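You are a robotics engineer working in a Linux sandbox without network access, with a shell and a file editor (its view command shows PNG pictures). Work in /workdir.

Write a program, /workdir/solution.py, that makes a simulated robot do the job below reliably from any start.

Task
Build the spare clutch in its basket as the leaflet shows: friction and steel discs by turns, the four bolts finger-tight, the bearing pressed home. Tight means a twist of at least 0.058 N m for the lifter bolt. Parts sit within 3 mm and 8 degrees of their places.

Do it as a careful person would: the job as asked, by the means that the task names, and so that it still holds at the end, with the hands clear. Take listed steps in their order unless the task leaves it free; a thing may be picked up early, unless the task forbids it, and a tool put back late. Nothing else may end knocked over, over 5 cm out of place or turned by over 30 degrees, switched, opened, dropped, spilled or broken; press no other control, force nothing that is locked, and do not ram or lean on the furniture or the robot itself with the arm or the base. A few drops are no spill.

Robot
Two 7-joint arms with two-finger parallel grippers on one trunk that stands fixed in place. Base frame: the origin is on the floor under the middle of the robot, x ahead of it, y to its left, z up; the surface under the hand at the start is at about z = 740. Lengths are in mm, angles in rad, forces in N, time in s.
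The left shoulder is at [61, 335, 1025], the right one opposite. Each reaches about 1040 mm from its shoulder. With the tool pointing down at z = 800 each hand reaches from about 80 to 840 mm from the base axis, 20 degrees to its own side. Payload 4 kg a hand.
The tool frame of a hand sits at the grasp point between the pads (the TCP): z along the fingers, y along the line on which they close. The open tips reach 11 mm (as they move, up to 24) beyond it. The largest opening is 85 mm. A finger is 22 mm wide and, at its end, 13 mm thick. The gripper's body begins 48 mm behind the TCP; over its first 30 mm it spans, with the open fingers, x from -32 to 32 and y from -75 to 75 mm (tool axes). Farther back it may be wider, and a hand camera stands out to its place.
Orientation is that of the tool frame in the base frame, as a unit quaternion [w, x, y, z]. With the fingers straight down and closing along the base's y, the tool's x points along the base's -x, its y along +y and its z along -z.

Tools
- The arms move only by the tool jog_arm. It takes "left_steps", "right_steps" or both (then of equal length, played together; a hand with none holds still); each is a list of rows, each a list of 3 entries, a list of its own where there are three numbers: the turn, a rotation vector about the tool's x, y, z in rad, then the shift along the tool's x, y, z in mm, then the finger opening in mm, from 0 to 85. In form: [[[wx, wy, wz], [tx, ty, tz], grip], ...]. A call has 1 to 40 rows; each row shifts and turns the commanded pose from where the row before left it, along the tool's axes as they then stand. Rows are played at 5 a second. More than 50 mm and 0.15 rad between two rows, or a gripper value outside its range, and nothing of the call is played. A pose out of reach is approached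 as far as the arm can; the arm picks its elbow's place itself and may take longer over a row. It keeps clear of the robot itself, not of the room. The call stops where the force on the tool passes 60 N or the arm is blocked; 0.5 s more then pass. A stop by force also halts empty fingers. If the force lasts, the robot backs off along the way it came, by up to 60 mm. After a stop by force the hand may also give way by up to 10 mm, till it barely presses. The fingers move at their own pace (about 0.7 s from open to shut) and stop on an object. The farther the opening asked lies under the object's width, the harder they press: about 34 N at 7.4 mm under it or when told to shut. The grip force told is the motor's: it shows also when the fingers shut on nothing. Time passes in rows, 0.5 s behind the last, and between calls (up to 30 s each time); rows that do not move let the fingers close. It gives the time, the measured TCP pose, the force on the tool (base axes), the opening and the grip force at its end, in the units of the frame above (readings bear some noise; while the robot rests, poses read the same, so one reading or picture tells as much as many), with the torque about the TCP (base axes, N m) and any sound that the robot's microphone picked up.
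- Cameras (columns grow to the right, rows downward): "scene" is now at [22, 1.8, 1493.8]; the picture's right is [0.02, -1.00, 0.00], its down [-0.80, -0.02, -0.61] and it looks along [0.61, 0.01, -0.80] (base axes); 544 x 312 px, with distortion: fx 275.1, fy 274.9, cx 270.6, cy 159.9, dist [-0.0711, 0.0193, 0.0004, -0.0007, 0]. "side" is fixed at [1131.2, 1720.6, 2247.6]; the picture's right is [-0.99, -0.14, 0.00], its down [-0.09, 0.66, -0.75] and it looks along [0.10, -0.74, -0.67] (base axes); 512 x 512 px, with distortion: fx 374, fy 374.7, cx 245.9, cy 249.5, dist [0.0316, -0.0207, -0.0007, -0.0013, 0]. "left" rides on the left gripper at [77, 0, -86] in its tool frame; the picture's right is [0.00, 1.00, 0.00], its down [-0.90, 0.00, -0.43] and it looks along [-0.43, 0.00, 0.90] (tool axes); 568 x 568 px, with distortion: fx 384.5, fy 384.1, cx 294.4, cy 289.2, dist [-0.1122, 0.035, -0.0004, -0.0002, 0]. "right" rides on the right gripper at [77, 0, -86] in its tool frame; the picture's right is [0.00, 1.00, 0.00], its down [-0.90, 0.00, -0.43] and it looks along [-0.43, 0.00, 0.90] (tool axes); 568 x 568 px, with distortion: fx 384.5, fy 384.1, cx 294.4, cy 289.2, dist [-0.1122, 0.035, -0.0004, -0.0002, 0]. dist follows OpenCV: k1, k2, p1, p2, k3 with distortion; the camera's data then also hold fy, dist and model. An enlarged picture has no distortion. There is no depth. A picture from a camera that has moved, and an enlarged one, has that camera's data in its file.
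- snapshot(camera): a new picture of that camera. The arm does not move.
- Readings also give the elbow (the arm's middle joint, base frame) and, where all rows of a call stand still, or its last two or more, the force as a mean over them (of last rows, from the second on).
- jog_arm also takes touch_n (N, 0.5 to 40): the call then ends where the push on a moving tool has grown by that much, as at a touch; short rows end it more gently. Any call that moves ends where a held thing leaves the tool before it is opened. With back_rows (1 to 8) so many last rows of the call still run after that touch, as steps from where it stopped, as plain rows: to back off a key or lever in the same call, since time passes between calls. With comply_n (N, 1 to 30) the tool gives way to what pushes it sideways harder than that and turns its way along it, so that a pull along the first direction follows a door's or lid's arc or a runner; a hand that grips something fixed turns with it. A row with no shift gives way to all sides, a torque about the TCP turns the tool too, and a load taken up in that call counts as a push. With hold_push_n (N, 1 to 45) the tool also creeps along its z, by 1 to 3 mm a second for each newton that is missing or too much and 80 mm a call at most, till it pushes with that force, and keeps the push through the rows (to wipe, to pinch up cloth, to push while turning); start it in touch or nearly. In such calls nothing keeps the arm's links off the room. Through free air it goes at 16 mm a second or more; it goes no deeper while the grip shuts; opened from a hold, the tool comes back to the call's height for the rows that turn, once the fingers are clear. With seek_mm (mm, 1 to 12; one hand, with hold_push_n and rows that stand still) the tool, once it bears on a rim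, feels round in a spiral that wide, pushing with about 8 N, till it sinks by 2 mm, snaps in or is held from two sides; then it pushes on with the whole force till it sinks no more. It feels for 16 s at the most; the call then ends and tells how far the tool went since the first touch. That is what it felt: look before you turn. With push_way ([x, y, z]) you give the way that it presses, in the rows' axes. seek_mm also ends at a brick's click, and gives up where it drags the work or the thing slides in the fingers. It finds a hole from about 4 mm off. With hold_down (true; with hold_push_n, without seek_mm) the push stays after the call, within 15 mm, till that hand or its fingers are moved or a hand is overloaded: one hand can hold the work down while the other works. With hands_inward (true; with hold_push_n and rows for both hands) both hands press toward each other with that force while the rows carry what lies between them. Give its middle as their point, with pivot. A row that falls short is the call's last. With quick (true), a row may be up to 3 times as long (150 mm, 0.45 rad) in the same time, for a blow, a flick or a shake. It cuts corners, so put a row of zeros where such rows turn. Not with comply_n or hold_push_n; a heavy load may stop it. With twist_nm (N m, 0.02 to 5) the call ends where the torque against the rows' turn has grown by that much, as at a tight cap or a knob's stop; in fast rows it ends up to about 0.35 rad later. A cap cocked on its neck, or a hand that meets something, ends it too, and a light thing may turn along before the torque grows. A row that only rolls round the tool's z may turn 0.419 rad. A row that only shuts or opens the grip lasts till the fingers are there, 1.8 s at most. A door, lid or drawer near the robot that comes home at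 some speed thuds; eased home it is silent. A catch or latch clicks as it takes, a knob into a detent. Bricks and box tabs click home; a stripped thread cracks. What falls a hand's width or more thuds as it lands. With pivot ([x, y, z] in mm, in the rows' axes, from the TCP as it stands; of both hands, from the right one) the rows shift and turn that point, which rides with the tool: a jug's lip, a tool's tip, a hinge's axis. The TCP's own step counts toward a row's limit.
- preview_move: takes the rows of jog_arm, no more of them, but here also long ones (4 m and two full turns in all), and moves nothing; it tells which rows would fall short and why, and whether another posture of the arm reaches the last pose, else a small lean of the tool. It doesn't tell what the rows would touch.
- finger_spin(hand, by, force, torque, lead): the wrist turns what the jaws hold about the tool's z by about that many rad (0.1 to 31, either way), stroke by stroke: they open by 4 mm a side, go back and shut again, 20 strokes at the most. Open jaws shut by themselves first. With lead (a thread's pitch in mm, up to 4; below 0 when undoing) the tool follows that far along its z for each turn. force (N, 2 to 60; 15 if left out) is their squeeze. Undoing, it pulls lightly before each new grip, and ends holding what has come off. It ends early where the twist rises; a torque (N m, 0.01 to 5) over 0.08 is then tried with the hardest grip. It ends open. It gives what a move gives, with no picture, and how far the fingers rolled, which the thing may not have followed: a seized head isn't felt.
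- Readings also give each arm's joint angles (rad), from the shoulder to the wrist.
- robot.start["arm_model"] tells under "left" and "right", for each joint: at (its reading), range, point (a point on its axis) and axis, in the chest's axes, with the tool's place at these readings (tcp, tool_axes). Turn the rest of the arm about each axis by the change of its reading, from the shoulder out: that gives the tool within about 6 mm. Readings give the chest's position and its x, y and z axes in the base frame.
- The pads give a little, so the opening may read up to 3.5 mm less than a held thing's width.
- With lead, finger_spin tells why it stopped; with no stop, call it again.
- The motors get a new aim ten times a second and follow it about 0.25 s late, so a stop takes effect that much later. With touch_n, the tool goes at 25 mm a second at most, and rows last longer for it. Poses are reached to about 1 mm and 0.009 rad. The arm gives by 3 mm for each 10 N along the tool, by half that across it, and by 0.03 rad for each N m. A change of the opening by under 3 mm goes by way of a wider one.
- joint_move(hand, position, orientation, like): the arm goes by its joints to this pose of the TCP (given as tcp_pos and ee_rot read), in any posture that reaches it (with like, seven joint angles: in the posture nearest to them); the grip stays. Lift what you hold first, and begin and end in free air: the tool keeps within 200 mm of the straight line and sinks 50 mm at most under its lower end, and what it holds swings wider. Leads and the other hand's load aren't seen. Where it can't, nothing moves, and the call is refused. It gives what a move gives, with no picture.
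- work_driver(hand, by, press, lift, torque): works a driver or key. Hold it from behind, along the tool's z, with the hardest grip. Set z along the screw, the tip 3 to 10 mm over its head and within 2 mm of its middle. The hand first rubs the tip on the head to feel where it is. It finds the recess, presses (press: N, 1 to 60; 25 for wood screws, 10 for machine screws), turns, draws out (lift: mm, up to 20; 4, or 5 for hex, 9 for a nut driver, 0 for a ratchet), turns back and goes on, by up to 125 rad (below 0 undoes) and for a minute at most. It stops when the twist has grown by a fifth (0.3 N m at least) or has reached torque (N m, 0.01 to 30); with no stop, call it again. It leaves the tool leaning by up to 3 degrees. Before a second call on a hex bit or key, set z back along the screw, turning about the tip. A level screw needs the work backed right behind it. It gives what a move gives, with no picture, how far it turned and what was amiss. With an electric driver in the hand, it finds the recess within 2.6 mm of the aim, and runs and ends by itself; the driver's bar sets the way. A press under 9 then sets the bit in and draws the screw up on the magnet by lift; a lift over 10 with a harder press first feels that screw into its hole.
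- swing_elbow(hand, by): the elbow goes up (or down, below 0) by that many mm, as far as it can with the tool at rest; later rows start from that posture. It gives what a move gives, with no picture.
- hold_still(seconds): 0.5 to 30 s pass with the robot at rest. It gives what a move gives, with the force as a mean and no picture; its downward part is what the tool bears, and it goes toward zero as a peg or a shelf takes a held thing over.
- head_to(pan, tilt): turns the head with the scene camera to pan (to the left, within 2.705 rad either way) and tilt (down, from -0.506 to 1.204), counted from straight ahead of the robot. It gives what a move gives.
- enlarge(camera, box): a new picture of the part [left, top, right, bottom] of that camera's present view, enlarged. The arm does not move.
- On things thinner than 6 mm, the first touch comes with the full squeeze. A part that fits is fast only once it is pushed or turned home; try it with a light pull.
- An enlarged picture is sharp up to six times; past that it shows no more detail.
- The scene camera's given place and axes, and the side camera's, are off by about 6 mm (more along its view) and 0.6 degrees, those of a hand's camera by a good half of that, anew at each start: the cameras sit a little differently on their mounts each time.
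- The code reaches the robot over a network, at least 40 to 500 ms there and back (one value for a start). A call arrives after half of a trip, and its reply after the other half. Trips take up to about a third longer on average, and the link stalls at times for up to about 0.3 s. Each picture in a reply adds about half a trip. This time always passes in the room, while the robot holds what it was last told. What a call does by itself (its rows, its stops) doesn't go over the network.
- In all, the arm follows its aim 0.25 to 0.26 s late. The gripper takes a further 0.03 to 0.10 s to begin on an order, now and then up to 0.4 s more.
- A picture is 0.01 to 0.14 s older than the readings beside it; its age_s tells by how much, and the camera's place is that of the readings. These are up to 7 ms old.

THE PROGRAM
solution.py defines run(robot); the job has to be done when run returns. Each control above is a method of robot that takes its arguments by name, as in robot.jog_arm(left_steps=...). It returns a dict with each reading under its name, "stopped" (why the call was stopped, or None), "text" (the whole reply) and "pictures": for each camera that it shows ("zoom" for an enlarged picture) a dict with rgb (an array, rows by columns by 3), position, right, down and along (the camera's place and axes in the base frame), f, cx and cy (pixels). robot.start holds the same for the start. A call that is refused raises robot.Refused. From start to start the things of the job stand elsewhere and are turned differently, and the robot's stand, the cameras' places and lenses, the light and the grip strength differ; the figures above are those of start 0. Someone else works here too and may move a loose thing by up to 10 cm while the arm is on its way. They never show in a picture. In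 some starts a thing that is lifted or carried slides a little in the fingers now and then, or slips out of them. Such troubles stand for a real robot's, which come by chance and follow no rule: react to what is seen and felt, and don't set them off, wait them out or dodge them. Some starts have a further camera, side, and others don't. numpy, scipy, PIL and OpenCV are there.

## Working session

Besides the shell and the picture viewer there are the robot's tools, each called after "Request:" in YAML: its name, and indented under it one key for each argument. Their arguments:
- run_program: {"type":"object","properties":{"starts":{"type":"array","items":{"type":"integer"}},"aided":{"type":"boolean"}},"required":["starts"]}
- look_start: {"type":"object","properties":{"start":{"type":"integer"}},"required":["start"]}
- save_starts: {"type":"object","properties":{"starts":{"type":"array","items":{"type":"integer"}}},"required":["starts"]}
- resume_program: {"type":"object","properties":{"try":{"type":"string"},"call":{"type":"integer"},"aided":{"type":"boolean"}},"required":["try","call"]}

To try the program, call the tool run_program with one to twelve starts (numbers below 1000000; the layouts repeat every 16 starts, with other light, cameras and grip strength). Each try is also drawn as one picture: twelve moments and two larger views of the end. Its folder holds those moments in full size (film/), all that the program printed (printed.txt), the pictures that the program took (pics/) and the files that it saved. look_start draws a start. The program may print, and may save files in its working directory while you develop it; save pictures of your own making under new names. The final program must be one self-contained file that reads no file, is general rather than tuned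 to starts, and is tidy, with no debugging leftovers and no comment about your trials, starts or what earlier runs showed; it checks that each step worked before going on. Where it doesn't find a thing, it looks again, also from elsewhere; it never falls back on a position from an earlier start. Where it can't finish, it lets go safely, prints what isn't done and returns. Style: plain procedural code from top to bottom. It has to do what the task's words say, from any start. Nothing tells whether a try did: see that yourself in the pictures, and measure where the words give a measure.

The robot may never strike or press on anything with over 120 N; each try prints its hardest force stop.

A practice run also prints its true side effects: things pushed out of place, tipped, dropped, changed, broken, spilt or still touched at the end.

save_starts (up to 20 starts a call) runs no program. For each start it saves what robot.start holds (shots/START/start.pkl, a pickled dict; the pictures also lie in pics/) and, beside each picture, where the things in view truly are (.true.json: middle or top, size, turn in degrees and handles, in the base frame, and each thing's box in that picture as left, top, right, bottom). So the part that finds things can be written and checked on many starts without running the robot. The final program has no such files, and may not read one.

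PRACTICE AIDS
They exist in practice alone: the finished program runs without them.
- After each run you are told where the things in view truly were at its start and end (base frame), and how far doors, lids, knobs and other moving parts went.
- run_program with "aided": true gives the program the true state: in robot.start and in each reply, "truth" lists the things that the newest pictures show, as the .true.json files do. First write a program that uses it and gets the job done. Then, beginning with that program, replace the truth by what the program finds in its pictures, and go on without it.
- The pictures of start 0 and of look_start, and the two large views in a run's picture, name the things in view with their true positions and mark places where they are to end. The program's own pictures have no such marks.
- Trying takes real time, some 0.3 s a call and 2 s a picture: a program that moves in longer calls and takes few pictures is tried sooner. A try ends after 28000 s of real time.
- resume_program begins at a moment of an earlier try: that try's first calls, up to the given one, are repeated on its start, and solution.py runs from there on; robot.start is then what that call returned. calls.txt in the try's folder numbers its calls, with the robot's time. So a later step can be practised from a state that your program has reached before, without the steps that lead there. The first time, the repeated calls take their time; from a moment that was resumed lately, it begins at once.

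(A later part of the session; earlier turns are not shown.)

Request:
run_program:
  starts: [0,1,3,5,6,8,10,12,13,14,15,2]
  aided: true

```text
start 0: the program ran to its end; ended at 306 s after 103 calls; force stops 0; side effects: none; picture: runs/014_start0/film.png
truly, at the start (base frame, mm): four-post plate middle [485.0, -167.0, 760.0], turned -17.0 degrees; friction disc middle [685.0, 340.0, 753.0], turned -68.0 degrees; plain steel disc middle [509.0, 388.0, 749.0], turned -80.0 degrees; friction disc middle [685.0, 195.0, 753.0], turned -62.0 degrees; plain steel disc middle [506.0, 178.0, 753.0], turned -91.0 degrees; friction disc middle [685.0, 50.0, 753.0], turned -56.0 degrees; clutch centre middle [643.0, -123.0, 752.0], turned 21.0 degrees; lifter plate middle [786.0, -278.0, 744.0], turned -130.0 degrees; clutch spring middle [492.0, -268.0, 756.0], turned -57.0 degrees; clutch spring middle [682.0, -256.0, 756.0], turned 116.0 degrees; clutch spring middle [434.0, -307.0, 756.0], turned 55.0 degrees; clutch spring middle [707.0, -407.0, 756.0], turned 109.0 degrees; lifter bolt middle [424.0, -397.0, 751.0], turned 94.0 degrees; lifter bolt middle [506.0, -428.0, 751.0], turned 153.0 degrees; lifter bolt middle [640.0, -391.0, 751.0], turned 147.0 degrees; lifter bolt middle [582.0, -275.0, 751.0], turned 125.0 degrees
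truly, at the end (base frame, mm): four-post plate middle [485.0, -167.0, 760.0], turned -17.0 degrees; friction disc middle [685.0, 340.0, 753.0], turned -68.0 degrees; plain steel disc middle [509.0, 388.0, 749.0], turned -80.0 degrees; friction disc middle [685.0, 195.0, 753.0], turned -62.0 degrees; plain steel disc middle [506.0, 178.0, 753.0], turned -91.0 degrees; friction disc middle [685.0, 50.0, 753.0], turned -56.0 degrees; clutch centre middle [643.0, -123.0, 752.0], turned 21.0 degrees; lifter plate middle [786.0, -278.0, 744.0], turned -130.0 degrees; clutch spring middle [492.0, -268.0, 756.0], turned -57.0 degrees; clutch spring middle [682.0, -256.0, 756.0], turned 116.0 degrees; clutch spring middle [434.0, -307.0, 756.0], turned 55.0 degrees; clutch spring middle [707.0, -407.0, 756.0], turned 109.0 degrees; lifter bolt middle [424.0, -397.0, 751.0], turned 94.0 degrees; lifter bolt middle [506.0, -428.0, 751.0], turned 153.0 degrees; orange ball bearing middle [692.0, -335.0, 744.0], turned 106.0 degrees

start 1: the program ran to its end; ended at 263 s after 105 calls; force stops 0; side effects: none; picture: runs/014_start1/film.png
truly, at the start (base frame, mm): four-post plate middle [561.0, -162.0, 760.0], turned -104.0 degrees; friction disc middle [749.0, 392.0, 753.0], turned -68.0 degrees; plain steel disc middle [567.0, 373.0, 753.0], turned -91.0 degrees; friction disc middle [735.0, 245.0, 753.0], turned -62.0 degrees; plain steel disc middle [565.0, 250.0, 753.0], turned -90.0 degrees; friction disc middle [735.0, 100.0, 753.0], turned -56.0 degrees; clutch centre middle [713.0, -61.0, 752.0], turned 170.0 degrees; lifter plate middle [743.0, -257.0, 744.0], turned 119.0 degrees; clutch spring middle [873.0, -366.0, 756.0],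 turned 41.0 degrees; clutch spring middle [473.0, -41.0, 756.0], turned -124.0 degrees; clutch spring middle [699.0, -376.0, 756.0], turned -153.0 degrees; clutch spring middle [524.0, -364.0, 756.0], turned -82.0 degrees; lifter bolt middle [557.0, -458.0, 751.0], turned 62.0 degrees; lifter bolt middle [651.0, -379.0, 751.0], turned 42.0 degrees; lifter bolt middle [724.0, -165.0, 751.0], turned 8.0 degrees; lifter bolt middle [648.0, -158.0, 751.0], turned -150.0 degrees
truly, at the end (base frame, mm): four-post plate middle [561.0, -162.0, 760.0], turned -104.0 degrees; friction disc middle [749.0, 392.0, 753.0], turned -68.0 degrees; plain steel disc middle [567.0, 373.0, 753.0], turned -91.0 degrees; friction disc middle [735.0, 245.0, 753.0], turned -62.0 degrees; plain steel disc middle [565.0, 250.0, 753.0], turned -90.0 degrees; friction disc middle [735.0, 100.0, 753.0], turned -56.0 degrees; clutch centre middle [713.0, -61.0, 752.0], turned 170.0 degrees; lifter plate middle [743.0, -257.0, 744.0], turned 119.0 degrees; clutch spring middle [873.0, -366.0, 756.0], turned 41.0 degrees; clutch spring middle [473.0, -41.0, 756.0], turned -124.0 degrees; clutch spring middle [699.0, -376.0, 756.0], turned -153.0 degrees; clutch spring middle [524.0, -364.0, 756.0], turned -82.0 degrees; lifter bolt middle [724.0, -165.0, 751.0], turned 8.0 degrees; lifter bolt middle [648.0, -158.0, 751.0], turned -150.0 degrees; orange ball bearing middle [932.0, -258.0, 744.0], turned 49.0 degrees

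start 3: the program ran to its end; ended at 299 s after 104 calls; force stops 0; side effects: none; picture: runs/014_start3/film.png
truly, at the start (base frame, mm): four-post plate middle [445.0, -157.0, 760.0], turned -56.0 degrees; friction disc middle [635.0, 340.0, 753.0], turned -68.0 degrees; plain steel disc middle [491.0, 386.0, 747.0], turned -90.0 degrees; friction disc middle [635.0, 195.0, 753.0], turned -62.0 degrees; plain steel disc middle [474.0, 182.0, 753.0], turned -86.0 degrees; friction disc middle [635.0, 50.0, 753.0], turned -56.0 degrees; clutch centre middle [628.0, -113.0, 752.0], turned 86.0 degrees; lifter plate middle [743.0, -248.0, 744.0], turned -112.0 degrees; clutch spring middle [639.0, -370.0, 756.0], turned -140.0 degrees; clutch spring middle [765.0, -344.0, 756.0], turned 60.0 degrees; clutch spring middle [521.0, -308.0, 756.0], turned -38.0 degrees; clutch spring middle [509.0, -440.0, 756.0], turned 41.0 degrees; lifter bolt middle [460.0, -429.0, 751.0], turned -45.0 degrees; lifter bolt middle [387.0, -499.0, 751.0], turned -97.0 degrees; lifter bolt middle [560.0, -435.0, 751.0], turned 0.0 degrees; lifter bolt middle [636.0, -427.0, 751.0], turned -99.0 degrees
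truly, at the end (base frame, mm): four-post plate middle [445.0, -157.0, 760.0], turned -56.0 degrees; friction disc middle [635.0, 340.0, 753.0], turned -68.0 degrees; plain steel disc middle [491.0, 386.0, 747.0], turned -90.0 degrees; friction disc middle [635.0, 195.0, 753.0], turned -62.0 degrees; plain steel disc middle [474.0, 182.0, 753.0], turned -86.0 degrees; friction disc middle [635.0, 50.0, 753.0], turned -56.0 degrees; clutch centre middle [628.0, -113.0, 752.0], turned 86.0 degrees; lifter plate middle [743.0, -248.0, 744.0], turned -112.0 degrees; clutch spring middle [639.0, -370.0, 756.0], turned -140.0 degrees; clutch spring middle [765.0, -344.0, 756.0], turned 60.0 degrees; clutch spring middle [521.0, -308.0, 756.0], turned -38.0 degrees; clutch spring middle [509.0, -440.0, 756.0], turned 41.0 degrees; lifter bolt middle [460.0, -429.0, 751.0], turned -45.0 degrees; lifter bolt middle [387.0, -499.0, 751.0], turned -97.0 degrees; lifter bolt middle [560.0, -435.0, 751.0], turned 0.0 degrees; orange ball bearing middle [655.0, -300.0, 744.0], turned 177.0 degrees

start 5: the program ran to its end; ended at 314 s after 103 calls; force stops 0; side effects: none; picture: runs/014_start5/film.png
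truly, at the start (base frame, mm): four-post plate middle [498.0, -115.0, 760.0], turned 37.0 degrees; friction disc middle [703.0, 401.0, 753.0], turned -73.0 degrees; plain steel disc middle [523.0, 413.0, 753.0], turned -95.0 degrees; friction disc middle [685.0, 245.0, 753.0], turned -62.0 degrees; plain steel disc middle [511.0, 232.0, 753.0], turned -97.0 degrees; friction disc middle [685.0, 100.0, 753.0], turned -56.0 degrees; clutch centre middle [675.0, -65.0, 752.0], turned -105.0 degrees; lifter plate middle [854.0, -238.0, 744.0], turned 71.0 degrees; clutch spring middle [443.0, -12.0, 756.0], turned -64.0 degrees; clutch spring middle [644.0, -277.0, 756.0], turned 172.0 degrees; clutch spring middle [574.0, -247.0, 756.0], turned 126.0 degrees; clutch spring middle [674.0, -183.0, 756.0], turned -163.0 degrees; lifter bolt middle [662.0, -333.0, 751.0], turned -98.0 degrees; lifter bolt middle [478.0, -362.0, 751.0], turned 169.0 degrees; lifter bolt middle [537.0, -234.0, 751.0], turned -65.0 degrees; lifter bolt middle [689.0, -386.0, 751.0], turned -59.0 degrees
truly, at the end (base frame, mm): four-post plate middle [498.0, -115.0, 760.0], turned 37.0 degrees; friction disc middle [703.0, 401.0, 753.0], turned -73.0 degrees; plain steel disc middle [523.0, 413.0, 753.0], turned -95.0 degrees; friction disc middle [685.0, 245.0, 753.0], turned -62.0 degrees; plain steel disc middle [511.0, 232.0, 753.0], turned -97.0 degrees; friction disc middle [685.0, 100.0, 753.0], turned -56.0 degrees; clutch centre middle [675.0, -65.0, 752.0], turned -105.0 degrees; lifter plate middle [854.0, -238.0, 744.0], turned 71.0 degrees; clutch spring middle [443.0, -12.0, 756.0], turned -64.0 degrees; clutch spring middle [644.0, -277.0, 756.0], turned 172.0 degrees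; clutch spring middle [574.0, -247.0, 756.0], turned 126.0 degrees; clutch spring middle [674.0, -183.0, 756.0], turned -163.0 degrees; lifter bolt middle [662.0, -333.0, 751.0], turned -98.0 degrees; lifter bolt middle [478.0, -362.0, 751.0], turned 169.0 degrees; lifter bolt middle [537.0, -234.0, 751.0], turned -65.0 degrees; orange ball bearing middle [735.0, -189.0, 744.0], turned 19.0 degrees

start 6: the program ran to its end; ended at 306 s after 103 calls; force stops 0; side effects: none; picture: runs/014_start6/film.png
truly, at the start (base frame, mm): four-post plate middle [572.0, -211.0, 760.0], turned 72.0 degrees; friction disc middle [735.0, 290.0, 753.0], turned -68.0 degrees; plain steel disc middle [564.0, 301.0, 753.0], turned -88.0 degrees; friction disc middle [735.0, 145.0, 753.0], turned -62.0 degrees; plain steel disc middle [536.0, 119.0, 748.0], turned -90.0 degrees; friction disc middle [735.0, 0.0, 753.0], turned -56.0 degrees; clutch centre middle [739.0, -179.0, 752.0], turned -111.0 degrees; lifter plate middle [695.0, -301.0, 744.0], turned -146.0 degrees; clutch spring middle [556.0, -518.0, 756.0], turned -115.0 degrees; clutch spring middle [476.0, -109.0, 756.0], turned 9.0 degrees; clutch spring middle [684.0, -462.0, 756.0], turned -70.0 degrees; clutch spring middle [567.0, -334.0, 756.0], turned -152.0 degrees; lifter bolt middle [510.0, -369.0, 751.0], turned -64.0 degrees; lifter bolt middle [618.0, -316.0, 751.0], turned 7.0 degrees; lifter bolt middle [684.0, -366.0, 751.0], turned 22.0 degrees; lifter bolt middle [705.0, -326.0, 750.0], turned -77.0 degrees
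truly, at the end (base frame, mm): four-post plate middle [572.0, -211.0, 760.0], turned 72.0 degrees; friction disc middle [735.0, 290.0, 753.0], turned -68.0 degrees; plain steel disc middle [564.0, 301.0, 753.0], turned -88.0 degrees; friction disc middle [735.0, 145.0, 753.0], turned -62.0 degrees; plain steel disc middle [536.0, 119.0, 748.0], turned -90.0 degrees; friction disc middle [735.0, 0.0, 753.0], turned -56.0 degrees; clutch centre middle [739.0, -179.0, 752.0], turned -111.0 degrees; lifter plate middle [695.0, -301.0, 744.0], turned -146.0 degrees; clutch spring middle [476.0, -109.0, 756.0], turned 9.0 degrees; clutch spring middle [684.0, -462.0, 756.0], turned -70.0 degrees; clutch spring middle [567.0, -334.0, 756.0], turned -152.0 degrees; lifter bolt middle [510.0, -369.0, 751.0], turned -64.0 degrees; lifter bolt middle [618.0, -316.0, 751.0], turned 7.0 degrees; lifter bolt middle [684.0, -366.0, 751.0], turned 22.0 degrees; lifter bolt middle [705.0, -326.0, 750.0], turned -77.0 degrees; orange ball bearing middle [936.0, -365.0, 744.0], turned 124.0 degrees

start 8: the program ran to its end; ended at 271 s after 103 calls; force stops 0; side effects: none; picture: runs/014_start8/film.png
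truly, at the start (base frame, mm): four-post plate middle [586.0, -110.0, 760.0], turned -101.0 degrees; friction disc middle [772.0, 393.0, 753.0], turned -68.0 degrees; plain steel disc middle [619.0, 436.0, 749.0], turned -91.0 degrees; friction disc middle [785.0, 245.0, 753.0], turned -62.0 degrees; plain steel disc middle [617.0, 253.0, 753.0], turned -92.0 degrees; friction disc middle [785.0, 100.0, 753.0], turned -56.0 degrees; clutch centre middle [720.0, -85.0, 752.0], turned -85.0 degrees; lifter plate middle [922.0, -230.0, 744.0], turned -77.0 degrees; clutch spring middle [748.0, -346.0, 756.0], turned -151.0 degrees; clutch spring middle [644.0, -420.0, 756.0], turned -59.0 degrees; clutch spring middle [531.0, 49.0, 756.0], turned 141.0 degrees; clutch spring middle [697.0, -222.0, 756.0], turned -148.0 degrees; lifter bolt middle [607.0, -225.0, 751.0], turned 0.0 degrees; lifter bolt middle [751.0, -216.0, 751.0], turned 155.0 degrees; lifter bolt middle [539.0, -275.0, 751.0], turned 17.0 degrees; lifter bolt middle [627.0, -376.0, 751.0], turned 67.0 degrees
truly, at the end (base frame, mm): four-post plate middle [586.0, -110.0, 760.0], turned -101.0 degrees; friction disc middle [772.0, 393.0, 753.0], turned -68.0 degrees; plain steel disc middle [619.0, 436.0, 749.0], turned -91.0 degrees; friction disc middle [785.0, 245.0, 753.0], turned -62.0 degrees; plain steel disc middle [617.0, 253.0, 753.0], turned -92.0 degrees; friction disc middle [785.0, 100.0, 753.0], turned -56.0 degrees; clutch centre middle [720.0, -85.0, 752.0], turned -85.0 degrees; lifter plate middle [922.0, -230.0, 744.0], turned -77.0 degrees; clutch spring middle [748.0, -346.0, 756.0], turned -151.0 degrees; clutch spring middle [644.0, -420.0, 756.0], turned -59.0 degrees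; clutch spring middle [531.0, 49.0, 756.0], turned 141.0 degrees; clutch spring middle [697.0, -222.0, 756.0], turned -148.0 degrees; lifter bolt middle [607.0, -225.0, 751.0], turned 0.0 degrees; lifter bolt middle [751.0, -216.0, 751.0], turned 155.0 degrees; lifter bolt middle [539.0, -275.0, 751.0], turned 17.0 degrees; orange ball bearing middle [768.0, -264.0, 744.0], turned -125.0 degrees

start 10: the program ran to its end; ended at 276 s after 109 calls; force stops 0; side effects: none; picture: runs/014_start10/film.png
truly, at the start (base frame, mm): four-post plate middle [353.0, -110.0, 760.0], turned -87.0 degrees; friction disc middle [497.0, 422.0, 751.0], turned -63.0 degrees; plain steel disc middle [285.0, 403.0, 753.0], turned -86.0 degrees; friction disc middle [485.0, 245.0, 753.0], turned -62.0 degrees; plain steel disc middle [313.0, 219.0, 753.0], turned -89.0 degrees; friction disc middle [485.0, 100.0, 753.0], turned -56.0 degrees; clutch centre middle [488.0, -103.0, 752.0], turned -1.0 degrees; lifter plate middle [636.0, -212.0, 744.0], turned 146.0 degrees; clutch spring middle [250.0, -227.0, 756.0], turned -98.0 degrees; clutch spring middle [570.0, -251.0, 756.0], turned 9.0 degrees; clutch spring middle [287.0, -370.0, 756.0], turned 127.0 degrees; clutch spring middle [235.0, 94.0, 756.0], turned 152.0 degrees; lifter bolt middle [351.0, -292.0, 751.0], turned 124.0 degrees; lifter bolt middle [359.0, -241.0, 751.0], turned -139.0 degrees; lifter bolt middle [315.0, -221.0, 751.0], turned 48.0 degrees; orange ball bearing middle [418.0, -238.0, 744.0], turned -67.0 degrees
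truly, at the end (base frame, mm): four-post plate middle [353.0, -110.0, 760.0], turned -87.0 degrees; friction disc middle [497.0, 422.0, 751.0], turned -63.0 degrees; plain steel disc middle [285.0, 403.0, 753.0], turned -86.0 degrees; friction disc middle [485.0, 245.0, 753.0], turned -62.0 degrees; plain steel disc middle [313.0, 219.0, 753.0], turned -89.0 degrees; friction disc middle [485.0, 100.0, 753.0], turned -56.0 degrees; clutch centre middle [488.0, -103.0, 752.0], turned -1.0 degrees; lifter plate middle [636.0, -212.0, 744.0], turned 146.0 degrees; clutch spring middle [250.0, -227.0, 756.0], turned -98.0 degrees; clutch spring middle [570.0, -251.0, 756.0], turned 9.0 degrees; clutch spring middle [287.0, -370.0, 756.0], turned 127.0 degrees; clutch spring middle [235.0, 94.0, 756.0], turned 152.0 degrees; lifter bolt middle [351.0, -292.0, 751.0], turned 124.0 degrees; lifter bolt middle [259.0, -174.0, 751.0], turned -116.0 degrees; lifter bolt middle [359.0, -241.0, 751.0], turned -139.0 degrees; lifter bolt middle [315.0, -221.0, 751.0], turned 48.0 degrees

start 12: the program ran to its end; ended at 296 s after 103 calls; force stops 0; side effects: none; picture: runs/014_start12/film.png
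truly, at the start (base frame, mm): four-post plate middle [496.0, -165.0, 760.0], turned -99.0 degrees; friction disc middle [673.0, 335.0, 751.0], turned -68.0 degrees; plain steel disc middle [524.0, 272.0, 753.0], turned -89.0 degrees; friction disc middle [685.0, 145.0, 753.0], turned -62.0 degrees; plain steel disc middle [516.0, 136.0, 753.0], turned -90.0 degrees; friction disc middle [685.0, 0.0, 753.0], turned -56.0 degrees; clutch centre middle [662.0, -193.0, 752.0], turned -89.0 degrees; lifter plate middle [709.0, -437.0, 744.0], turned -144.0 degrees; clutch spring middle [520.0, -306.0, 756.0], turned 18.0 degrees; clutch spring middle [488.0, -459.0, 756.0], turned -171.0 degrees; clutch spring middle [758.0, -270.0, 756.0], turned -109.0 degrees; clutch spring middle [614.0, -502.0, 756.0], turned -149.0 degrees; lifter bolt middle [578.0, -243.0, 751.0], turned 174.0 degrees; lifter bolt middle [470.0, -272.0, 751.0], turned -164.0 degrees; lifter bolt middle [599.0, -366.0, 751.0], turned -171.0 degrees; lifter bolt middle [595.0, -415.0, 757.0], turned -90.0 degrees
truly, at the end (base frame, mm): four-post plate middle [496.0, -165.0, 760.0], turned -99.0 degrees; friction disc middle [673.0, 335.0, 751.0], turned -68.0 degrees; plain steel disc middle [524.0, 272.0, 753.0], turned -89.0 degrees; friction disc middle [685.0, 145.0, 753.0], turned -62.0 degrees; plain steel disc middle [516.0, 136.0, 753.0], turned -90.0 degrees; friction disc middle [685.0, 0.0, 753.0], turned -56.0 degrees; clutch centre middle [662.0, -193.0, 752.0], turned -89.0 degrees; lifter plate middle [709.0, -437.0, 744.0], turned -144.0 degrees; clutch spring middle [520.0, -306.0, 756.0], turned 18.0 degrees; clutch spring middle [488.0, -459.0, 756.0], turned -171.0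 degrees; clutch spring middle [758.0, -270.0, 756.0], turned -109.0 degrees; lifter bolt middle [578.0, -243.0, 751.0], turned 174.0 degrees; lifter bolt middle [470.0, -272.0, 751.0], turned -164.0 degrees; orange ball bearing middle [714.0, -335.0, 744.0], turned -122.0 degrees

start 13: the program ran to its end; ended at 33 s after 10 calls; force stops 0; side effects: none; picture: runs/014_start13/film.png
truly, at the start (base frame, mm): four-post plate middle [473.0, -112.0, 760.0], turned 15.0 degrees; friction disc middle [700.0, 395.0, 753.0], turned -68.0 degrees; plain steel disc middle [514.0, 388.0, 753.0], turned -82.0 degrees; friction disc middle [685.0, 245.0, 753.0], turned -62.0 degrees; plain steel disc middle [522.0, 249.0, 753.0], turned -87.0 degrees; friction disc middle [685.0, 100.0, 753.0], turned -56.0 degrees; clutch centre middle [691.0, -73.0, 752.0], turned -103.0 degrees; lifter plate middle [687.0, -261.0, 744.0], turned 20.0 degrees; clutch spring middle [481.0, -254.0, 756.0], turned 151.0 degrees; clutch spring middle [575.0, -209.0, 756.0], turned 165.0 degrees; clutch spring middle [501.0, -213.0, 756.0], turned -66.0 degrees; clutch spring middle [582.0, -440.0, 756.0], turned 30.0 degrees; lifter bolt middle [519.0, -410.0, 751.0], turned -53.0 degrees; lifter bolt middle [457.0, -360.0, 751.0], turned 177.0 degrees; lifter bolt middle [616.0, -287.0, 751.0], turned 115.0 degrees; lifter bolt middle [685.0, -182.0, 751.0], turned 36.0 degrees
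truly, at the end (base frame, mm): four-post plate middle [473.0, -112.0, 760.0], turned 15.0 degrees; friction disc middle [700.0, 395.0, 753.0], turned -68.0 degrees; plain steel disc middle [514.0, 388.0, 753.0], turned -82.0 degrees; friction disc middle [685.0, 245.0, 753.0], turned -62.0 degrees; plain steel disc middle [522.0, 249.0, 753.0], turned -87.0 degrees; friction disc middle [685.0, 100.0, 753.0], turned -56.0 degrees; clutch centre middle [691.0, -73.0, 752.0], turned -103.0 degrees; lifter plate middle [687.0, -261.0, 744.0], turned 20.0 degrees; clutch spring middle [481.0, -254.0, 756.0], turned 151.0 degrees; clutch spring middle [575.0, -209.0, 756.0], turned 165.0 degrees; clutch spring middle [501.0, -213.0, 756.0], turned -66.0 degrees; lifter bolt middle [519.0, -410.0, 751.0], turned -53.0 degrees; lifter bolt middle [457.0, -360.0, 751.0], turned 177.0 degrees; lifter bolt middle [616.0, -287.0, 751.0], turned 115.0 degrees; lifter bolt middle [685.0, -182.0, 751.0], turned 36.0 degrees; orange ball bearing middle [680.0, -410.0, 744.0], turned 149.0 degrees

start 14: the program ran to its end; ended at 296 s after 103 calls; force stops 0; side effects: none; picture: runs/014_start14/film.png
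truly, at the start (base frame, mm): four-post plate middle [524.0, -152.0, 760.0], turned -72.0 degrees; friction disc middle [685.0, 340.0, 753.0], turned -68.0 degrees; plain steel disc middle [523.0, 375.0, 752.0], turned -90.0 degrees; friction disc middle [685.0, 195.0, 753.0], turned -62.0 degrees; plain steel disc middle [517.0, 245.0, 753.0], turned -84.0 degrees; friction disc middle [685.0, 50.0, 753.0], turned -56.0 degrees; clutch centre middle [683.0, -117.0, 752.0], turned -100.0 degrees; lifter plate middle [725.0, -254.0, 744.0], turned 78.0 degrees; clutch spring middle [616.0, -253.0, 756.0], turned 40.0 degrees; clutch spring middle [594.0, -472.0, 756.0], turned 109.0 degrees; clutch spring middle [818.0, -360.0, 756.0], turned 144.0 degrees; clutch spring middle [531.0, -411.0, 756.0], turned 73.0 degrees; lifter bolt middle [505.0, -337.0, 751.0], turned -126.0 degrees; lifter bolt middle [537.0, -304.0, 751.0], turned -160.0 degrees; lifter bolt middle [555.0, -365.0, 757.0], turned -90.0 degrees; lifter bolt middle [741.0, -393.0, 751.0], turned 65.0 degrees
truly, at the end (base frame, mm): four-post plate middle [524.0, -152.0, 760.0], turned -72.0 degrees; friction disc middle [685.0, 340.0, 753.0], turned -68.0 degrees; plain steel disc middle [523.0, 375.0, 752.0], turned -90.0 degrees; friction disc middle [685.0, 195.0, 753.0], turned -62.0 degrees; plain steel disc middle [517.0, 245.0, 753.0], turned -84.0 degrees; friction disc middle [685.0, 50.0, 753.0], turned -56.0 degrees; clutch centre middle [683.0, -117.0, 752.0], turned -100.0 degrees; lifter plate middle [725.0, -254.0, 744.0], turned 78.0 degrees; clutch spring middle [616.0, -253.0, 756.0], turned 40.0 degrees; clutch spring middle [594.0, -472.0, 756.0], turned 109.0 degrees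; clutch spring middle [818.0, -360.0, 756.0], turned 144.0 degrees; orange ball bearing middle [792.0, -282.0, 744.0], turned 16.0 degrees

start 15: the program ran to its end; ended at 284 s after 103 calls; force stops 0; side effects: none; picture: runs/014_start15/film.png
truly, at the start (base frame, mm): four-post plate middle [455.0, -130.0, 760.0], turned -104.0 degrees; friction disc middle [659.0, 417.0, 750.0], turned -75.0 degrees; plain steel disc middle [467.0, 436.0, 749.0], turned -96.0 degrees; friction disc middle [618.0, 245.0, 753.0], turned -61.0 degrees; plain steel disc middle [457.0, 235.0, 753.0], turned -92.0 degrees; friction disc middle [635.0, 100.0, 753.0], turned -56.0 degrees; clutch centre middle [643.0, -68.0, 752.0], turned -75.0 degrees; lifter plate middle [663.0, -309.0, 744.0], turned 101.0 degrees; clutch spring middle [448.0, -42.0, 756.0], turned 176.0 degrees; clutch spring middle [661.0, -382.0, 756.0], turned -150.0 degrees; clutch spring middle [697.0, -169.0, 756.0], turned -130.0 degrees; clutch spring middle [765.0, -206.0, 756.0], turned 119.0 degrees; lifter bolt middle [473.0, -223.0, 751.0], turned -43.0 degrees; lifter bolt middle [438.0, -392.0, 751.0], turned 79.0 degrees; lifter bolt middle [603.0, -233.0, 751.0], turned 48.0 degrees; lifter bolt middle [550.0, -334.0, 756.0], turned -162.0 degrees
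truly, at the end (base frame, mm): four-post plate middle [455.0, -130.0, 760.0], turned -104.0 degrees; friction disc middle [659.0, 417.0, 750.0], turned -75.0 degrees; plain steel disc middle [467.0, 436.0, 749.0], turned -96.0 degrees; friction disc middle [618.0, 245.0, 753.0], turned -61.0 degrees; plain steel disc middle [457.0, 235.0, 753.0], turned -92.0 degrees; friction disc middle [635.0, 100.0, 753.0], turned -56.0 degrees; clutch centre middle [643.0, -68.0, 752.0], turned -75.0 degrees; lifter plate middle [663.0, -309.0, 744.0], turned 101.0 degrees; clutch spring middle [448.0, -42.0, 756.0], turned 176.0 degrees; clutch spring middle [661.0, -382.0, 756.0], turned -150.0 degrees; clutch spring middle [697.0, -169.0, 756.0], turned -130.0 degrees; clutch spring middle [765.0, -206.0, 756.0], turned 119.0 degrees; lifter bolt middle [473.0, -223.0, 751.0], turned -43.0 degrees; lifter bolt middle [438.0, -392.0, 751.0], turned 79.0 degrees; lifter bolt middle [603.0, -233.0, 751.0], turned 48.0 degrees; lifter bolt middle [550.0, -334.0, 756.0], turned -162.0 degrees

start 2: the program ran to its end; ended at 296 s after 103 calls; force stops 0; side effects: none; picture: runs/014_start2/film.png
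truly, at the start (base frame, mm): four-post plate middle [432.0, -104.0, 760.0], turned -82.0 degrees; friction disc middle [585.0, 390.0, 753.0], turned -68.0 degrees; plain steel disc middle [417.0, 386.0, 753.0], turned -96.0 degrees; friction disc middle [585.0, 245.0, 753.0], turned -62.0 degrees; plain steel disc middle [416.0, 251.0, 753.0], turned -89.0 degrees; friction disc middle [585.0, 100.0, 753.0], turned -56.0 degrees; clutch centre middle [575.0, -96.0, 752.0], turned -108.0 degrees; lifter plate middle [506.0, -428.0, 744.0], turned 48.0 degrees; clutch spring middle [510.0, -193.0, 756.0], turned 86.0 degrees; clutch spring middle [379.0, -250.0, 756.0], turned 124.0 degrees; clutch spring middle [327.0, 1.0, 756.0], turned -59.0 degrees; clutch spring middle [634.0, -267.0, 756.0], turned 81.0 degrees; lifter bolt middle [319.0, -176.0, 751.0], turned 85.0 degrees; lifter bolt middle [376.0, -291.0, 751.0], turned -175.0 degrees; lifter bolt middle [460.0, -212.0, 751.0], turned 1.0 degrees; lifter bolt middle [547.0, -189.0, 751.0], turned -154.0 degrees
truly, at the end (base frame, mm): four-post plate middle [432.0, -104.0, 760.0], turned -82.0 degrees; friction disc middle [585.0, 390.0, 753.0], turned -68.0 degrees; plain steel disc middle [417.0, 386.0, 753.0], turned -96.0 degrees; friction disc middle [585.0, 245.0, 753.0], turned -62.0 degrees; plain steel disc middle [416.0, 251.0, 753.0], turned -89.0 degrees; friction disc middle [585.0, 100.0, 753.0], turned -56.0 degrees; clutch centre middle [575.0, -96.0, 752.0], turned -108.0 degrees; lifter plate middle [506.0, -428.0, 744.0], turned 48.0 degrees; clutch spring middle [510.0, -193.0, 756.0], turned 86.0 degrees; clutch spring middle [379.0, -250.0, 756.0], turned 124.0 degrees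; clutch spring middle [327.0, 1.0, 756.0], turned -59.0 degrees; clutch spring middle [634.0, -267.0, 756.0], turned 81.0 degrees; lifter bolt middle [319.0, -176.0, 751.0], turned 85.0 degrees; lifter bolt middle [376.0, -291.0, 751.0], turned -175.0 degrees; lifter bolt middle [460.0, -212.0, 751.0], turned 1.0 degrees; lifter bolt middle [547.0, -189.0, 751.0], turned -154.0 degrees
```

```bash
cd /workdir; for s in 0 1 2 3 5 6 8 10 12 13 14 15; do echo == $s; grep -v '^  [0-9]' runs/014_start$s/log.txt | cut -c1-150; done; head -30 runs/014_start0/log.txt; cat runs/014_start13/log.txt | head -12; grep -h DQ runs/014*/log.txt | head
```

```text
== 0
cal left 3 [ 7.4  -0.36 -1.92] [-0.12  0.39  0.05] (534.6 19.1 740.1 h0.1 l0.0) 0.8124714387393347 1.341042785
cal left 4 [ 7.79  0.53 -2.31] [0.   0.3  0.07] (534.7 19.2 740.7 h0.1 l0.0) 0.7430358920838923 1.7691487080000003
cal left 5 [ 7.79  0.7  -2.35] [0.03 0.31 0.04] (534.7 19.2 740.7 h0.1 l0.0) 0.6971023485697969 2.2285695490000004
cal right 3 [ 1.81  1.52 -6.62] [-0.09 -0.19  0.23] (534.7 19.8 741.1 h-0.1 l0.0) 0.8074954400595189 1.558420688
cal right 4 [ 1.63  0.92 -6.22] [-0.16 -0.1   0.02] (534.7 19.9 740.6 h0.1 l0.0) 0.8014036618444235 1.9693650920000003
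cal right 5 [ 1.49  0.89 -6.2 ] [-0.16 -0.08  0.05] (534.7 19.9 740.6 h0.1 l0.0) 0.8007772340503608 2.919193589999999
END None 29.068194541
== 1
cal left 3 [ 0.02  1.97 -7.65] [ 0.36 -0.29 -0.01] (584.6 70.5 740.8 h-0.2 l0.0) 0.7816290329666618 1.5669235019999999
cal left 4 [ 0.28  1.79 -7.51] [ 0.35 -0.38  0.15] (584.6 70.6 740.7 h-0.3 l0.0) 0.7839944865683187 2.418649038
cal left 5 [-0.21  1.68 -7.37] [ 0.34 -0.22 -0.11] (584.6 70.5 740.6 h-0.0 l0.0) 0.7784871658953775 2.5714486800000014
cal right 3 [ 1.78 -1.19  4.97] [-0.15 -0.33  0.42] (584.8 69.8 740.3 h-0.3 l0.0) 0.7742374609483579 1.5904665579999993
cal right 4 [ 1.68 -0.99  4.82] [-0.14 -0.29  0.34] (584.8 69.8 740.6 h-0.2 l0.0) 0.768130801183515 2.1161271359999994
cal right 5 [ 1.36 -1.24  4.73] [-0.19 -0.21  0.28] (584.9 69.8 740.6 h-0.1 l0.0) 0.7141766532213357 2.2988590239999986
END None 29.717932511
== 2
cal left 3 [ 0.15 -1.82 -5.68] [ 0.13 -0.16  0.1 ] (436.2 69.4 741.9 h-0.1 l0.0) 0.8128057713408858 1.446284963
cal left 4 [-0.03 -1.76 -5.73] [ 0.13 -0.14  0.13] (436.2 69.4 742.0 h-0.1 l0.0) 0.7721040906178227 2.1659314309999997
cal left 5 [ 0.8  -2.7  -4.57] [ 0.11 -0.32  0.22] (436.0 69.5 740.6 h-0.3 l0.0) 0.7031310081312054 2.603829769999999
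cal right 3 [ 1.5  -0.27  5.71] [-0.17  0.15 -0.03] (435.2 69.5 740.1 h0.1 l0.0) 0.8290711337324075 1.496268059000002
cal right 4 [ 1.7  -0.08  5.58] [-0.15  0.11 -0.04] (435.2 69.5 740.3 h0.1 l0.0) 0.8271341149660857 1.8292212980000002
cal right 5 [1.7  0.21 5.72] [-0.09  0.11 -0.  ] (435.1 69.6 740.2 h0.1 l0.0) 0.8271793535614155 2.0075246809999996
END None 29.492795438
== 3
cal left 3 [-1.25  0.07 -2.31] [-0.06  0.09 -0.18] (485.4 21.2 740.6 h0.1 l0.0) 0.8230775788490667 1.4526045979999997
cal left 4 [-1.26 -0.18 -2.04] [-0.08  0.06 -0.09] (485.3 21.2 740.1 h-0.0 l0.0) 0.7447270570770333 2.008201896
cal left 5 [-1.17  0.09 -2.13] [-0.04  0.06 -0.12] (485.3 21.2 740.2 h0.0 l0.0) 0.6655141093715522 2.2659307890000004
cal right 3 [ 3.67 -0.68 -5.26] [ 0.16 -0.3   0.09] (485.0 20.3 740.0 h-0.2 l0.0) 0.8278424768562982 1.8578054549999976
cal right 4 [ 3.56 -0.48 -5.42] [ 0.18 -0.28  0.13] (485.0 20.3 740.3 h-0.3 l0.0) 0.8271578381915742 1.773057847999997
cal right 5 [ 2.95 -0.13 -5.77] [ 0.21 -0.13 -0.02] (485.1 20.5 740.7 h-0.0 l0.0) 0.7955187526562832 2.339768716000002
END None 29.058485398
== 5
cal left 3 [4.06 0.15 2.74] [0.28 0.03 0.12] (534.3 71.1 739.8 h-0.3 l0.0) 0.835073935137448 1.5494852810000008
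cal left 4 [4.58 1.93 1.72] [ 0.49 -0.12  0.27] (534.5 71.1 741.3 h-0.5 l0.0) 0.8252372343997648 2.469653812
cal left 5 [4.31 1.65 1.77] [ 0.45 -0.03  0.11] (534.5 71.1 741.1 h-0.3 l0.0) 0.7918877948094807 2.4955802400000007
cal right 3 [2.36 3.01 3.6 ] [-0.04  0.09 -0.05] (534.8 70.3 740.3 h-0.0 l0.0) 0.7469426436363171 1.527911877000001
cal right 4 [2.5  3.08 3.6 ] [-0.03  0.08 -0.11] (534.8 70.3 740.3 h0.0 l0.0) 0.7415847086472342 1.9163160539999993
cal right 5 [2.52 2.75 3.51] [-0.08  0.08 -0.05] (534.7 70.4 740.4 h-0.0 l0.0) 0.7368441957090178 2.7641748919999998
END None 29.989604935
== 6
cal left 3 [ 0.77 -2.27 -7.13] [0.21 0.1  0.01] (585.3 -30.4 741.3 h0.1 l0.0) 0.8282476506388113 1.5441278010000001
cal left 4 [ 0.82 -2.3  -6.87] [ 0.23  0.11 -0.05] (585.3 -30.5 741.0 h0.2 l0.0) 0.6218836004689069 2.0575881349999996
cal left 5 [ 0.82 -3.01 -6.65] [0.13 0.09 0.04] (585.3 -30.5 740.6 h0.1 l0.0) 0.5945611499042308 2.5101929069999986
cal right 3 [-0.28  0.36 -0.84] [ 0.21  0.12 -0.24] (584.9 -29.9 741.0 h0.3 l0.0) 0.7435006781359206 1.5893694539999998
cal right 4 [-0.27  0.01 -0.61] [ 0.18  0.06 -0.01] (584.9 -29.9 740.7 h0.1 l0.0) 0.7211105548917013 1.5020882140000005
cal right 5 [-0.29  0.47 -0.49] [0.26 0.05 0.08] (584.9 -29.9 740.6 h-0.0 l0.0) 0.7059606429997893 2.4189873629999994
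END None 29.571427749
== 8
cal left 3 [-2.97 -1.39 -1.83] [0.06 0.16 0.09] (634.9 69.1 741.5 h0.1 l0.0) 0.8488653707297275 1.639368637
cal left 4 [-3.11 -1.96 -1.48] [-0.01  0.19  0.1 ] (634.8 69.1 741.1 h0.1 l0.0) 0.7843121589916782 2.415658101
cal left 5 [-3.05 -2.46 -1.31] [-0.08  0.18  0.1 ] (634.8 69.1 740.8 h0.1 l0.0) 0.7862049950435849 2.3885694320000006
cal right 3 [0.21 1.18 0.97] [0.24 0.08 0.1 ] (635.1 69.9 740.1 h-0.0 l0.0) 0.6414574770451751 1.6674796260000004
cal right 4 [0.05 1.19 0.96] [0.25 0.12 0.01] (635.1 69.9 740.2 h0.1 l0.0) 0.6381659368625645 1.5866362639999991
cal right 5 [ 0.56 -0.55  0.78] [-0.09  0.05 -0.12] (635.1 69.8 740.0 h0.2 l0.0) 0.6165988409187861 2.540237329
END None 28.83449548
== 10
cal left 3 [-0.56 -1.06  6.26] [0.21 0.05 0.05] (334.1 68.9 740.1 h-0.1 l0.0) 0.7670845494801706 1.3723642829999996
cal left 4 [-0.6  -1.08  6.2 ] [ 0.21  0.07 -0.04] (334.1 68.9 740.1 h0.0 l0.0) 0.6676512764920715 2.2160035220000003
cal left 5 [-0.67 -1.02  6.29] [ 0.22  0.1  -0.09] (334.1 68.9 740.1 h0.1 l0.0) 0.6721453249823701 2.6067394020000005
cal right 3 [0.61 2.53 5.99] [-0.17  0.11 -0.02] (334.8 69.3 741.0 h-0.0 l0.0) 0.8287075173641814 1.5846377420000017
cal right 4 [0.57 2.19 6.23] [-0.2   0.16 -0.19] (334.8 69.3 740.7 h0.2 l0.0) 0.78131129322871 2.153303706999999
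cal right 5 [-0.01  1.85  6.23] [-0.26  0.33 -0.42] (334.7 69.4 740.5 h0.4 l0.0) 0.7792402403895968 2.4201788060000027
END None 31.128304661
== 12
cal left 3 [ 2.29 -5.9   4.01] [-0.2  -0.32  0.06] (534.3 -31.0 739.7 h-0.5 l0.0) 0.8336347226446378 1.6211537539999998
cal left 4 [ 2.76 -4.15  3.08] [ 0.02 -0.43  0.07] (534.5 -31.0 741.0 h-0.6 l0.0) 0.7987482742911527 1.7655771099999997
cal left 5 [ 2.25 -4.47  3.08] [-0.03 -0.31 -0.04] (534.4 -31.0 740.8 h-0.4 l0.0) 0.7355376616395813 2.4367110210000007
cal right 3 [-2.22  3.07 -3.52] [-0.5  -0.03  0.08] (534.7 -30.3 740.3 h-0.0 l0.0) 0.8403483683769655 1.6090895680000017
cal right 4 [-2.07  2.8  -3.33] [-0.53 -0.07  0.15] (534.7 -30.3 740.2 h-0.1 l0.0) 0.8345689898705565 1.6628019130000027
cal right 5 [-2.36  3.04 -3.56] [-0.51  0.02  0.02] (534.7 -30.2 740.5 h0.1 l0.0) 0.742161978844779 2.4285606049999977
END None 28.820600131
== 13
cal left 3 [ 3.14 -0.29  1.79] [-0.01  0.28 -0.15] (534.3 69.6 740.1 h0.1 l0.0) 0.808315892613172 1.3440528330000001
cal left 4 [3.42 1.1  1.02] [ 0.16  0.21 -0.14] (534.5 69.6 741.2 h0.1 l0.0) 0.8057023756021335 2.2270061099999996
10 joint_move EXC it found no way there; nothing moved
Traceback (most recent call last):
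  File "solution.py", line 477, in swing
    stopped = call('joint_move', hand=hand, position=goal[:3, 3].tolist(), orientation=quaternion.tolist(),
              ~~~~^^^^^^^^^^^^^^^^^^^^^^^^^^^^^^^^^^^^^^^^^^^^^^^^^^^^^^^^^^^^^^^^^^^^^^^^^^^^^^^^^^^^^^^^^
  File "solution.py", line 680, in call
    try: r=_call(control,**a)
           ~~~~~^^^^^^^^^^^^^
  File "solution.py", line 342, in call
    reply = getattr(state['robot'], control)(**arguments)
Refused: it found no way there; nothing moved

During handling of the above exception, another exception occurred:

Traceback (most recent call last):
  File "solution.py", line 706, in run
    views.append(look(hand,moved(state['bench'],[0,0,15]),115,dist,views,slant)); note()
                 ~~~~^^^^^^^^^^^^^^^^^^^^^^^^^^^^^^^^^^^^^^^^^^^^^^^^^^^^^^^^^^
  File "solution.py", line 622, in look
    travel(hand, poses[np.argmin(cost)])
    ~~~~~~^^^^^^^^^^^^^^^^^^^^^^^^^^^^^^
  File "solution.py", line 546, in travel
    swing(hand, pose, posture)
    ~~~~~^^^^^^^^^^^^^^^^^^^^^
  File "solution.py", line 480, in swing
    raise Trouble(f'the {hand} arm cannot go there: {refusal}')
<run_path>.Trouble: the left arm cannot go there: it found no way there; nothing moved

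END None 8.488379308
== 14
cal left 3 [-0.21 -0.42 -1.94] [-0.01 -0.02  0.24] (534.8 21.3 740.7 h-0.2 l0.0) 0.8460120093862151 1.6823324089999998
cal left 4 [-0.41 -0.94 -1.56] [-0.06  0.05  0.13] (534.7 21.2 740.2 h-0.0 l0.0) 0.7221767241201409 1.8895096809999998
cal left 5 [-0.47 -0.55 -1.63] [-0.    0.06  0.11] (534.8 21.2 740.3 h-0.0 l0.0) 0.7248669862385642 2.8987760629999997
cal right 3 [ 0.53 -2.6   1.67] [-0.04  0.28  0.  ] (535.1 20.1 739.2 h-0.1 l0.0) 0.8320303796367536 1.2968880310000017
cal right 4 [-0.15 -1.51  0.92] [0.07 0.39 0.1 ] (535.0 20.2 740.2 h-0.1 l0.0) 0.8153451385285239 2.2490240449999988
cal right 5 [ 0.06 -1.52  1.01] [0.07 0.36 0.08] (535.1 20.3 740.2 h-0.1 l0.0) 0.8040762960791036 2.581426651000001
END None 30.135749135
== 15
cal left 3 [-3.25  0.1   1.58] [-0.08  0.24  0.03] (484.2 70.5 740.2 h0.4 l0.0) 0.819825979345365 1.4580158699999997
cal left 4 [-2.64 -0.68  1.84] [-0.19  0.01  0.49] (484.1 70.5 739.9 h-0.1 l0.0) 0.7989964527508151 2.220027807000001
cal left 5 [-2.62 -0.69  1.7 ] [-0.2   0.01  0.47] (484.1 70.5 740.0 h-0.1 l0.0) 0.7299649324848042 2.7611078609999993
cal right 3 [ 1.97  0.7  -0.15] [-0.11 -0.17 -0.08] (485.0 69.9 741.0 h-0.3 l0.0) 0.7327161711416597 1.6173572049999976
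cal right 4 [1.72 0.08 0.2 ] [-0.19 -0.09 -0.22] (484.9 69.9 740.4 h-0.1 l0.0) 0.7303849927744668 1.5049450190000009
cal right 5 [1.9  0.13 0.29] [-0.18 -0.14 -0.12] (484.9 70.0 740.4 h-0.2 l0.0) 0.7174024649519283 2.531411221999999
END None 29.773930346
  1 7 jm r (329.5 -330.6 970.1 h-60.3 l0.3) w85.0/0 F[0 0 0] e[-0.5 -0.6  0.1] DQ0.29   
  2 9 jm l (559.0 8.6 923.0 h0.1 l0.3) w85.1/0 F[ 1  0 -1] e[ 0.1 -0.4  0.1]   
  3 pic v001 cal
  4 21 jm l (570.6 27.7 919.8 h-150.1 l20.2) w85.1/0 F[0 0 0] e[-0.1 -0.2 -0.1]   
  5 pic v002 cal
  6 25 jm l (535.2 10.4 1001.4 h150.0 l0.2) w85.1/0 F[1 0 1] e[ 0.4 -0.4  0.4]   
  7 pic v003 cal
cal left 3 [ 7.4  -0.36 -1.92] [-0.12  0.39  0.05] (534.6 19.1 740.1 h0.1 l0.0) 0.8124714387393347 1.341042785
  8 31 jm l (528.4 -27.3 920.0 h75.1 l19.8) w85.1/0 F[0 0 0] e[0.2 0.2 0.1]   
  9 pic v004 cal
cal left 4 [ 7.79  0.53 -2.31] [0.   0.3  0.07] (534.7 19.2 740.7 h0.1 l0.0) 0.7430358920838923 1.7691487080000003
  10 43 jm l (531.7 35.0 903.5 h-75.1 l19.9) w85.1/0 F[ 0  0 -1] e[ 0.7 -0.1  0.5]   
  11 pic v005 cal
cal left 5 [ 7.79  0.7  -2.35] [0.03 0.31 0.04] (534.7 19.2 740.7 h0.1 l0.0) 0.6971023485697969 2.2285695490000004
  12 49 jm l (522.8 63.6 1035.6 h-59.8 l0.2) w85.1/0 F[0 0 0] e[ 0.6  0.1 -0.1]   
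  13 pic v006 survey
  14 52 jm l (647.0 138.2 1030.0 h-44.9 l9.8) w85.1/0 F[1 0 0] e[ 0.8  0.3 -0.5]   
  15 pic v007 survey
  16 55 jm l (679.2 330.6 1035.7 h-14.9 l0.2) w85.1/0 F[1 0 1] e[-0.3 -0.1 -0. ]   
  17 pic v008 survey
  18 58 jm l (521.4 294.0 1035.7 h-59.9 l0.2) w85.1/0 F[-1  0 -1] e[-0.4  0.5 -0. ]   
  19 pic v009 survey
  20 62 jm l (691.1 43.6 880.5 h-45.0 l10.2) w85.1/0 F[0 1 0] e[ 0.  -0.3  0.1]   
  21 pic v010 ('friction disc', [685.0, 50.0, 753.0], -56.0, 0, [752.0, 755.0])
  22 71 jm l (651.3 59.1 857.0 h164.9 l0.2) w85.1/0 F[ 0 -1  0] e[ 0.   0.1 -0.4]   
  23 pic v011 ('friction disc', [685.0, 50.0, 753.0], -56.0, 0, [752.0, 755.0])
  24 74 jm l (497.1 180.3 880.5 h164.9 l9.7) w85.1/0 F[0 1 0] e[-0.6  0.1  0.1]   
  25 pic v012 ('plain steel disc', [506.0, 178.0, 753.0], -91.0, 0, [752.0, 754.0])
  26 82 jm l (503.5 177.6 863.1 h15.0 l19.9) w85.1/0 F[0 0 0] e[0.3 0.3 0. ]   
  27 pic v013 ('plain steel disc', [506.0, 178.0, 753.0], -91.0, 0, [752.0, 754.0])
  1 6 jm r (329.8 -329.9 970.1 h-59.9 l0.2) w84.9/0 F[1 0 0] e[-0.2  0.1  0.1] DQ0.19   
  2 8 jm l (557.9 65.8 922.4 h15.1 l0.2) w85.1/0 F[ 0 -1  0] e[-0.3  0.4 -0.5]   
  3 pic v001 cal
  4 18 jm l (574.4 69.6 919.6 h-165.2 l20.1) w85.1/0 F[-1  0  0] e[-0.1 -0.2 -0.3]   
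  5 pic v002 cal
  6 22 jm l (534.9 61.6 1000.8 h150.1 l0.1) w85.1/0 F[0 0 1] e[ 0.1 -0.2 -0.2]   
  7 pic v003 cal
cal left 3 [ 3.14 -0.29  1.79] [-0.01  0.28 -0.15] (534.3 69.6 740.1 h0.1 l0.0) 0.808315892613172 1.3440528330000001
  8 30 jm l (528.3 96.5 919.3 h-74.9 l19.9) w85.1/0 F[0 0 0] e[ 0.1  0.  -0.6]   
  9 pic v004 cal
cal left 4 [3.42 1.1  1.02] [ 0.16  0.21 -0.14] (534.5 69.6 741.2 h0.1 l0.0) 0.8057023756021335 2.2270061099999996
10 joint_move EXC it found no way there; nothing moved
  1 7 jm r (329.5 -330.6 970.1 h-60.3 l0.3) w85.0/0 F[0 0 0] e[-0.5 -0.6  0.1] DQ0.29   
  1 6 jm r (329.9 -329.6 970.4 h-59.9 l0.3) w85.1/0 F[0 0 0] e[-0.1  0.4  0.4] DQ0.15   
  105 263 jm r (329.9 -329.3 970.6 h120.0 l0.3) w85.1/0 F[1 1 1] e[-0.1  0.7 -0. ] DQ0.11   
  1 6 jm r (330.0 -329.8 969.9 h-60.1 l0.0) w85.2/0 F[0 0 0] e[ 0.   0.2 -0.1] DQ0.24   
  109 276 jm r (330.5 -330.3 970.4 h149.9 l0.2) w85.2/0 F[0 0 0] e[ 0.5 -0.3 -0.1] DQ0.14   
  1 6 jm r (330.1 -330.3 969.6 h30.3 l0.1) w85.0/0 F[0 0 0] e[ 0.1 -0.3 -0.4] DQ0.16   
  1 6 jm r (329.8 -329.9 970.1 h-59.9 l0.2) w84.9/0 F[1 0 0] e[-0.2  0.1  0.1] DQ0.19   
  1 6 jm r (330.0 -329.9 970.3 h29.7 l0.1) w85.1/0 F[1 0 0] e[0.  0.1 0.3] DQ0.18   
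  1 6 jm r (329.9 -329.8 969.7 h-60.1 l0.1) w85.2/0 F[0 0 1] e[-0.1  0.2 -0.3] DQ0.24   
  103 296 jm r (329.8 -330.1 970.1 h-89.8 l0.1) w85.2/0 F[ 0 -1  0] e[-0.2 -0.1 -0.1] DQ0.18   
```

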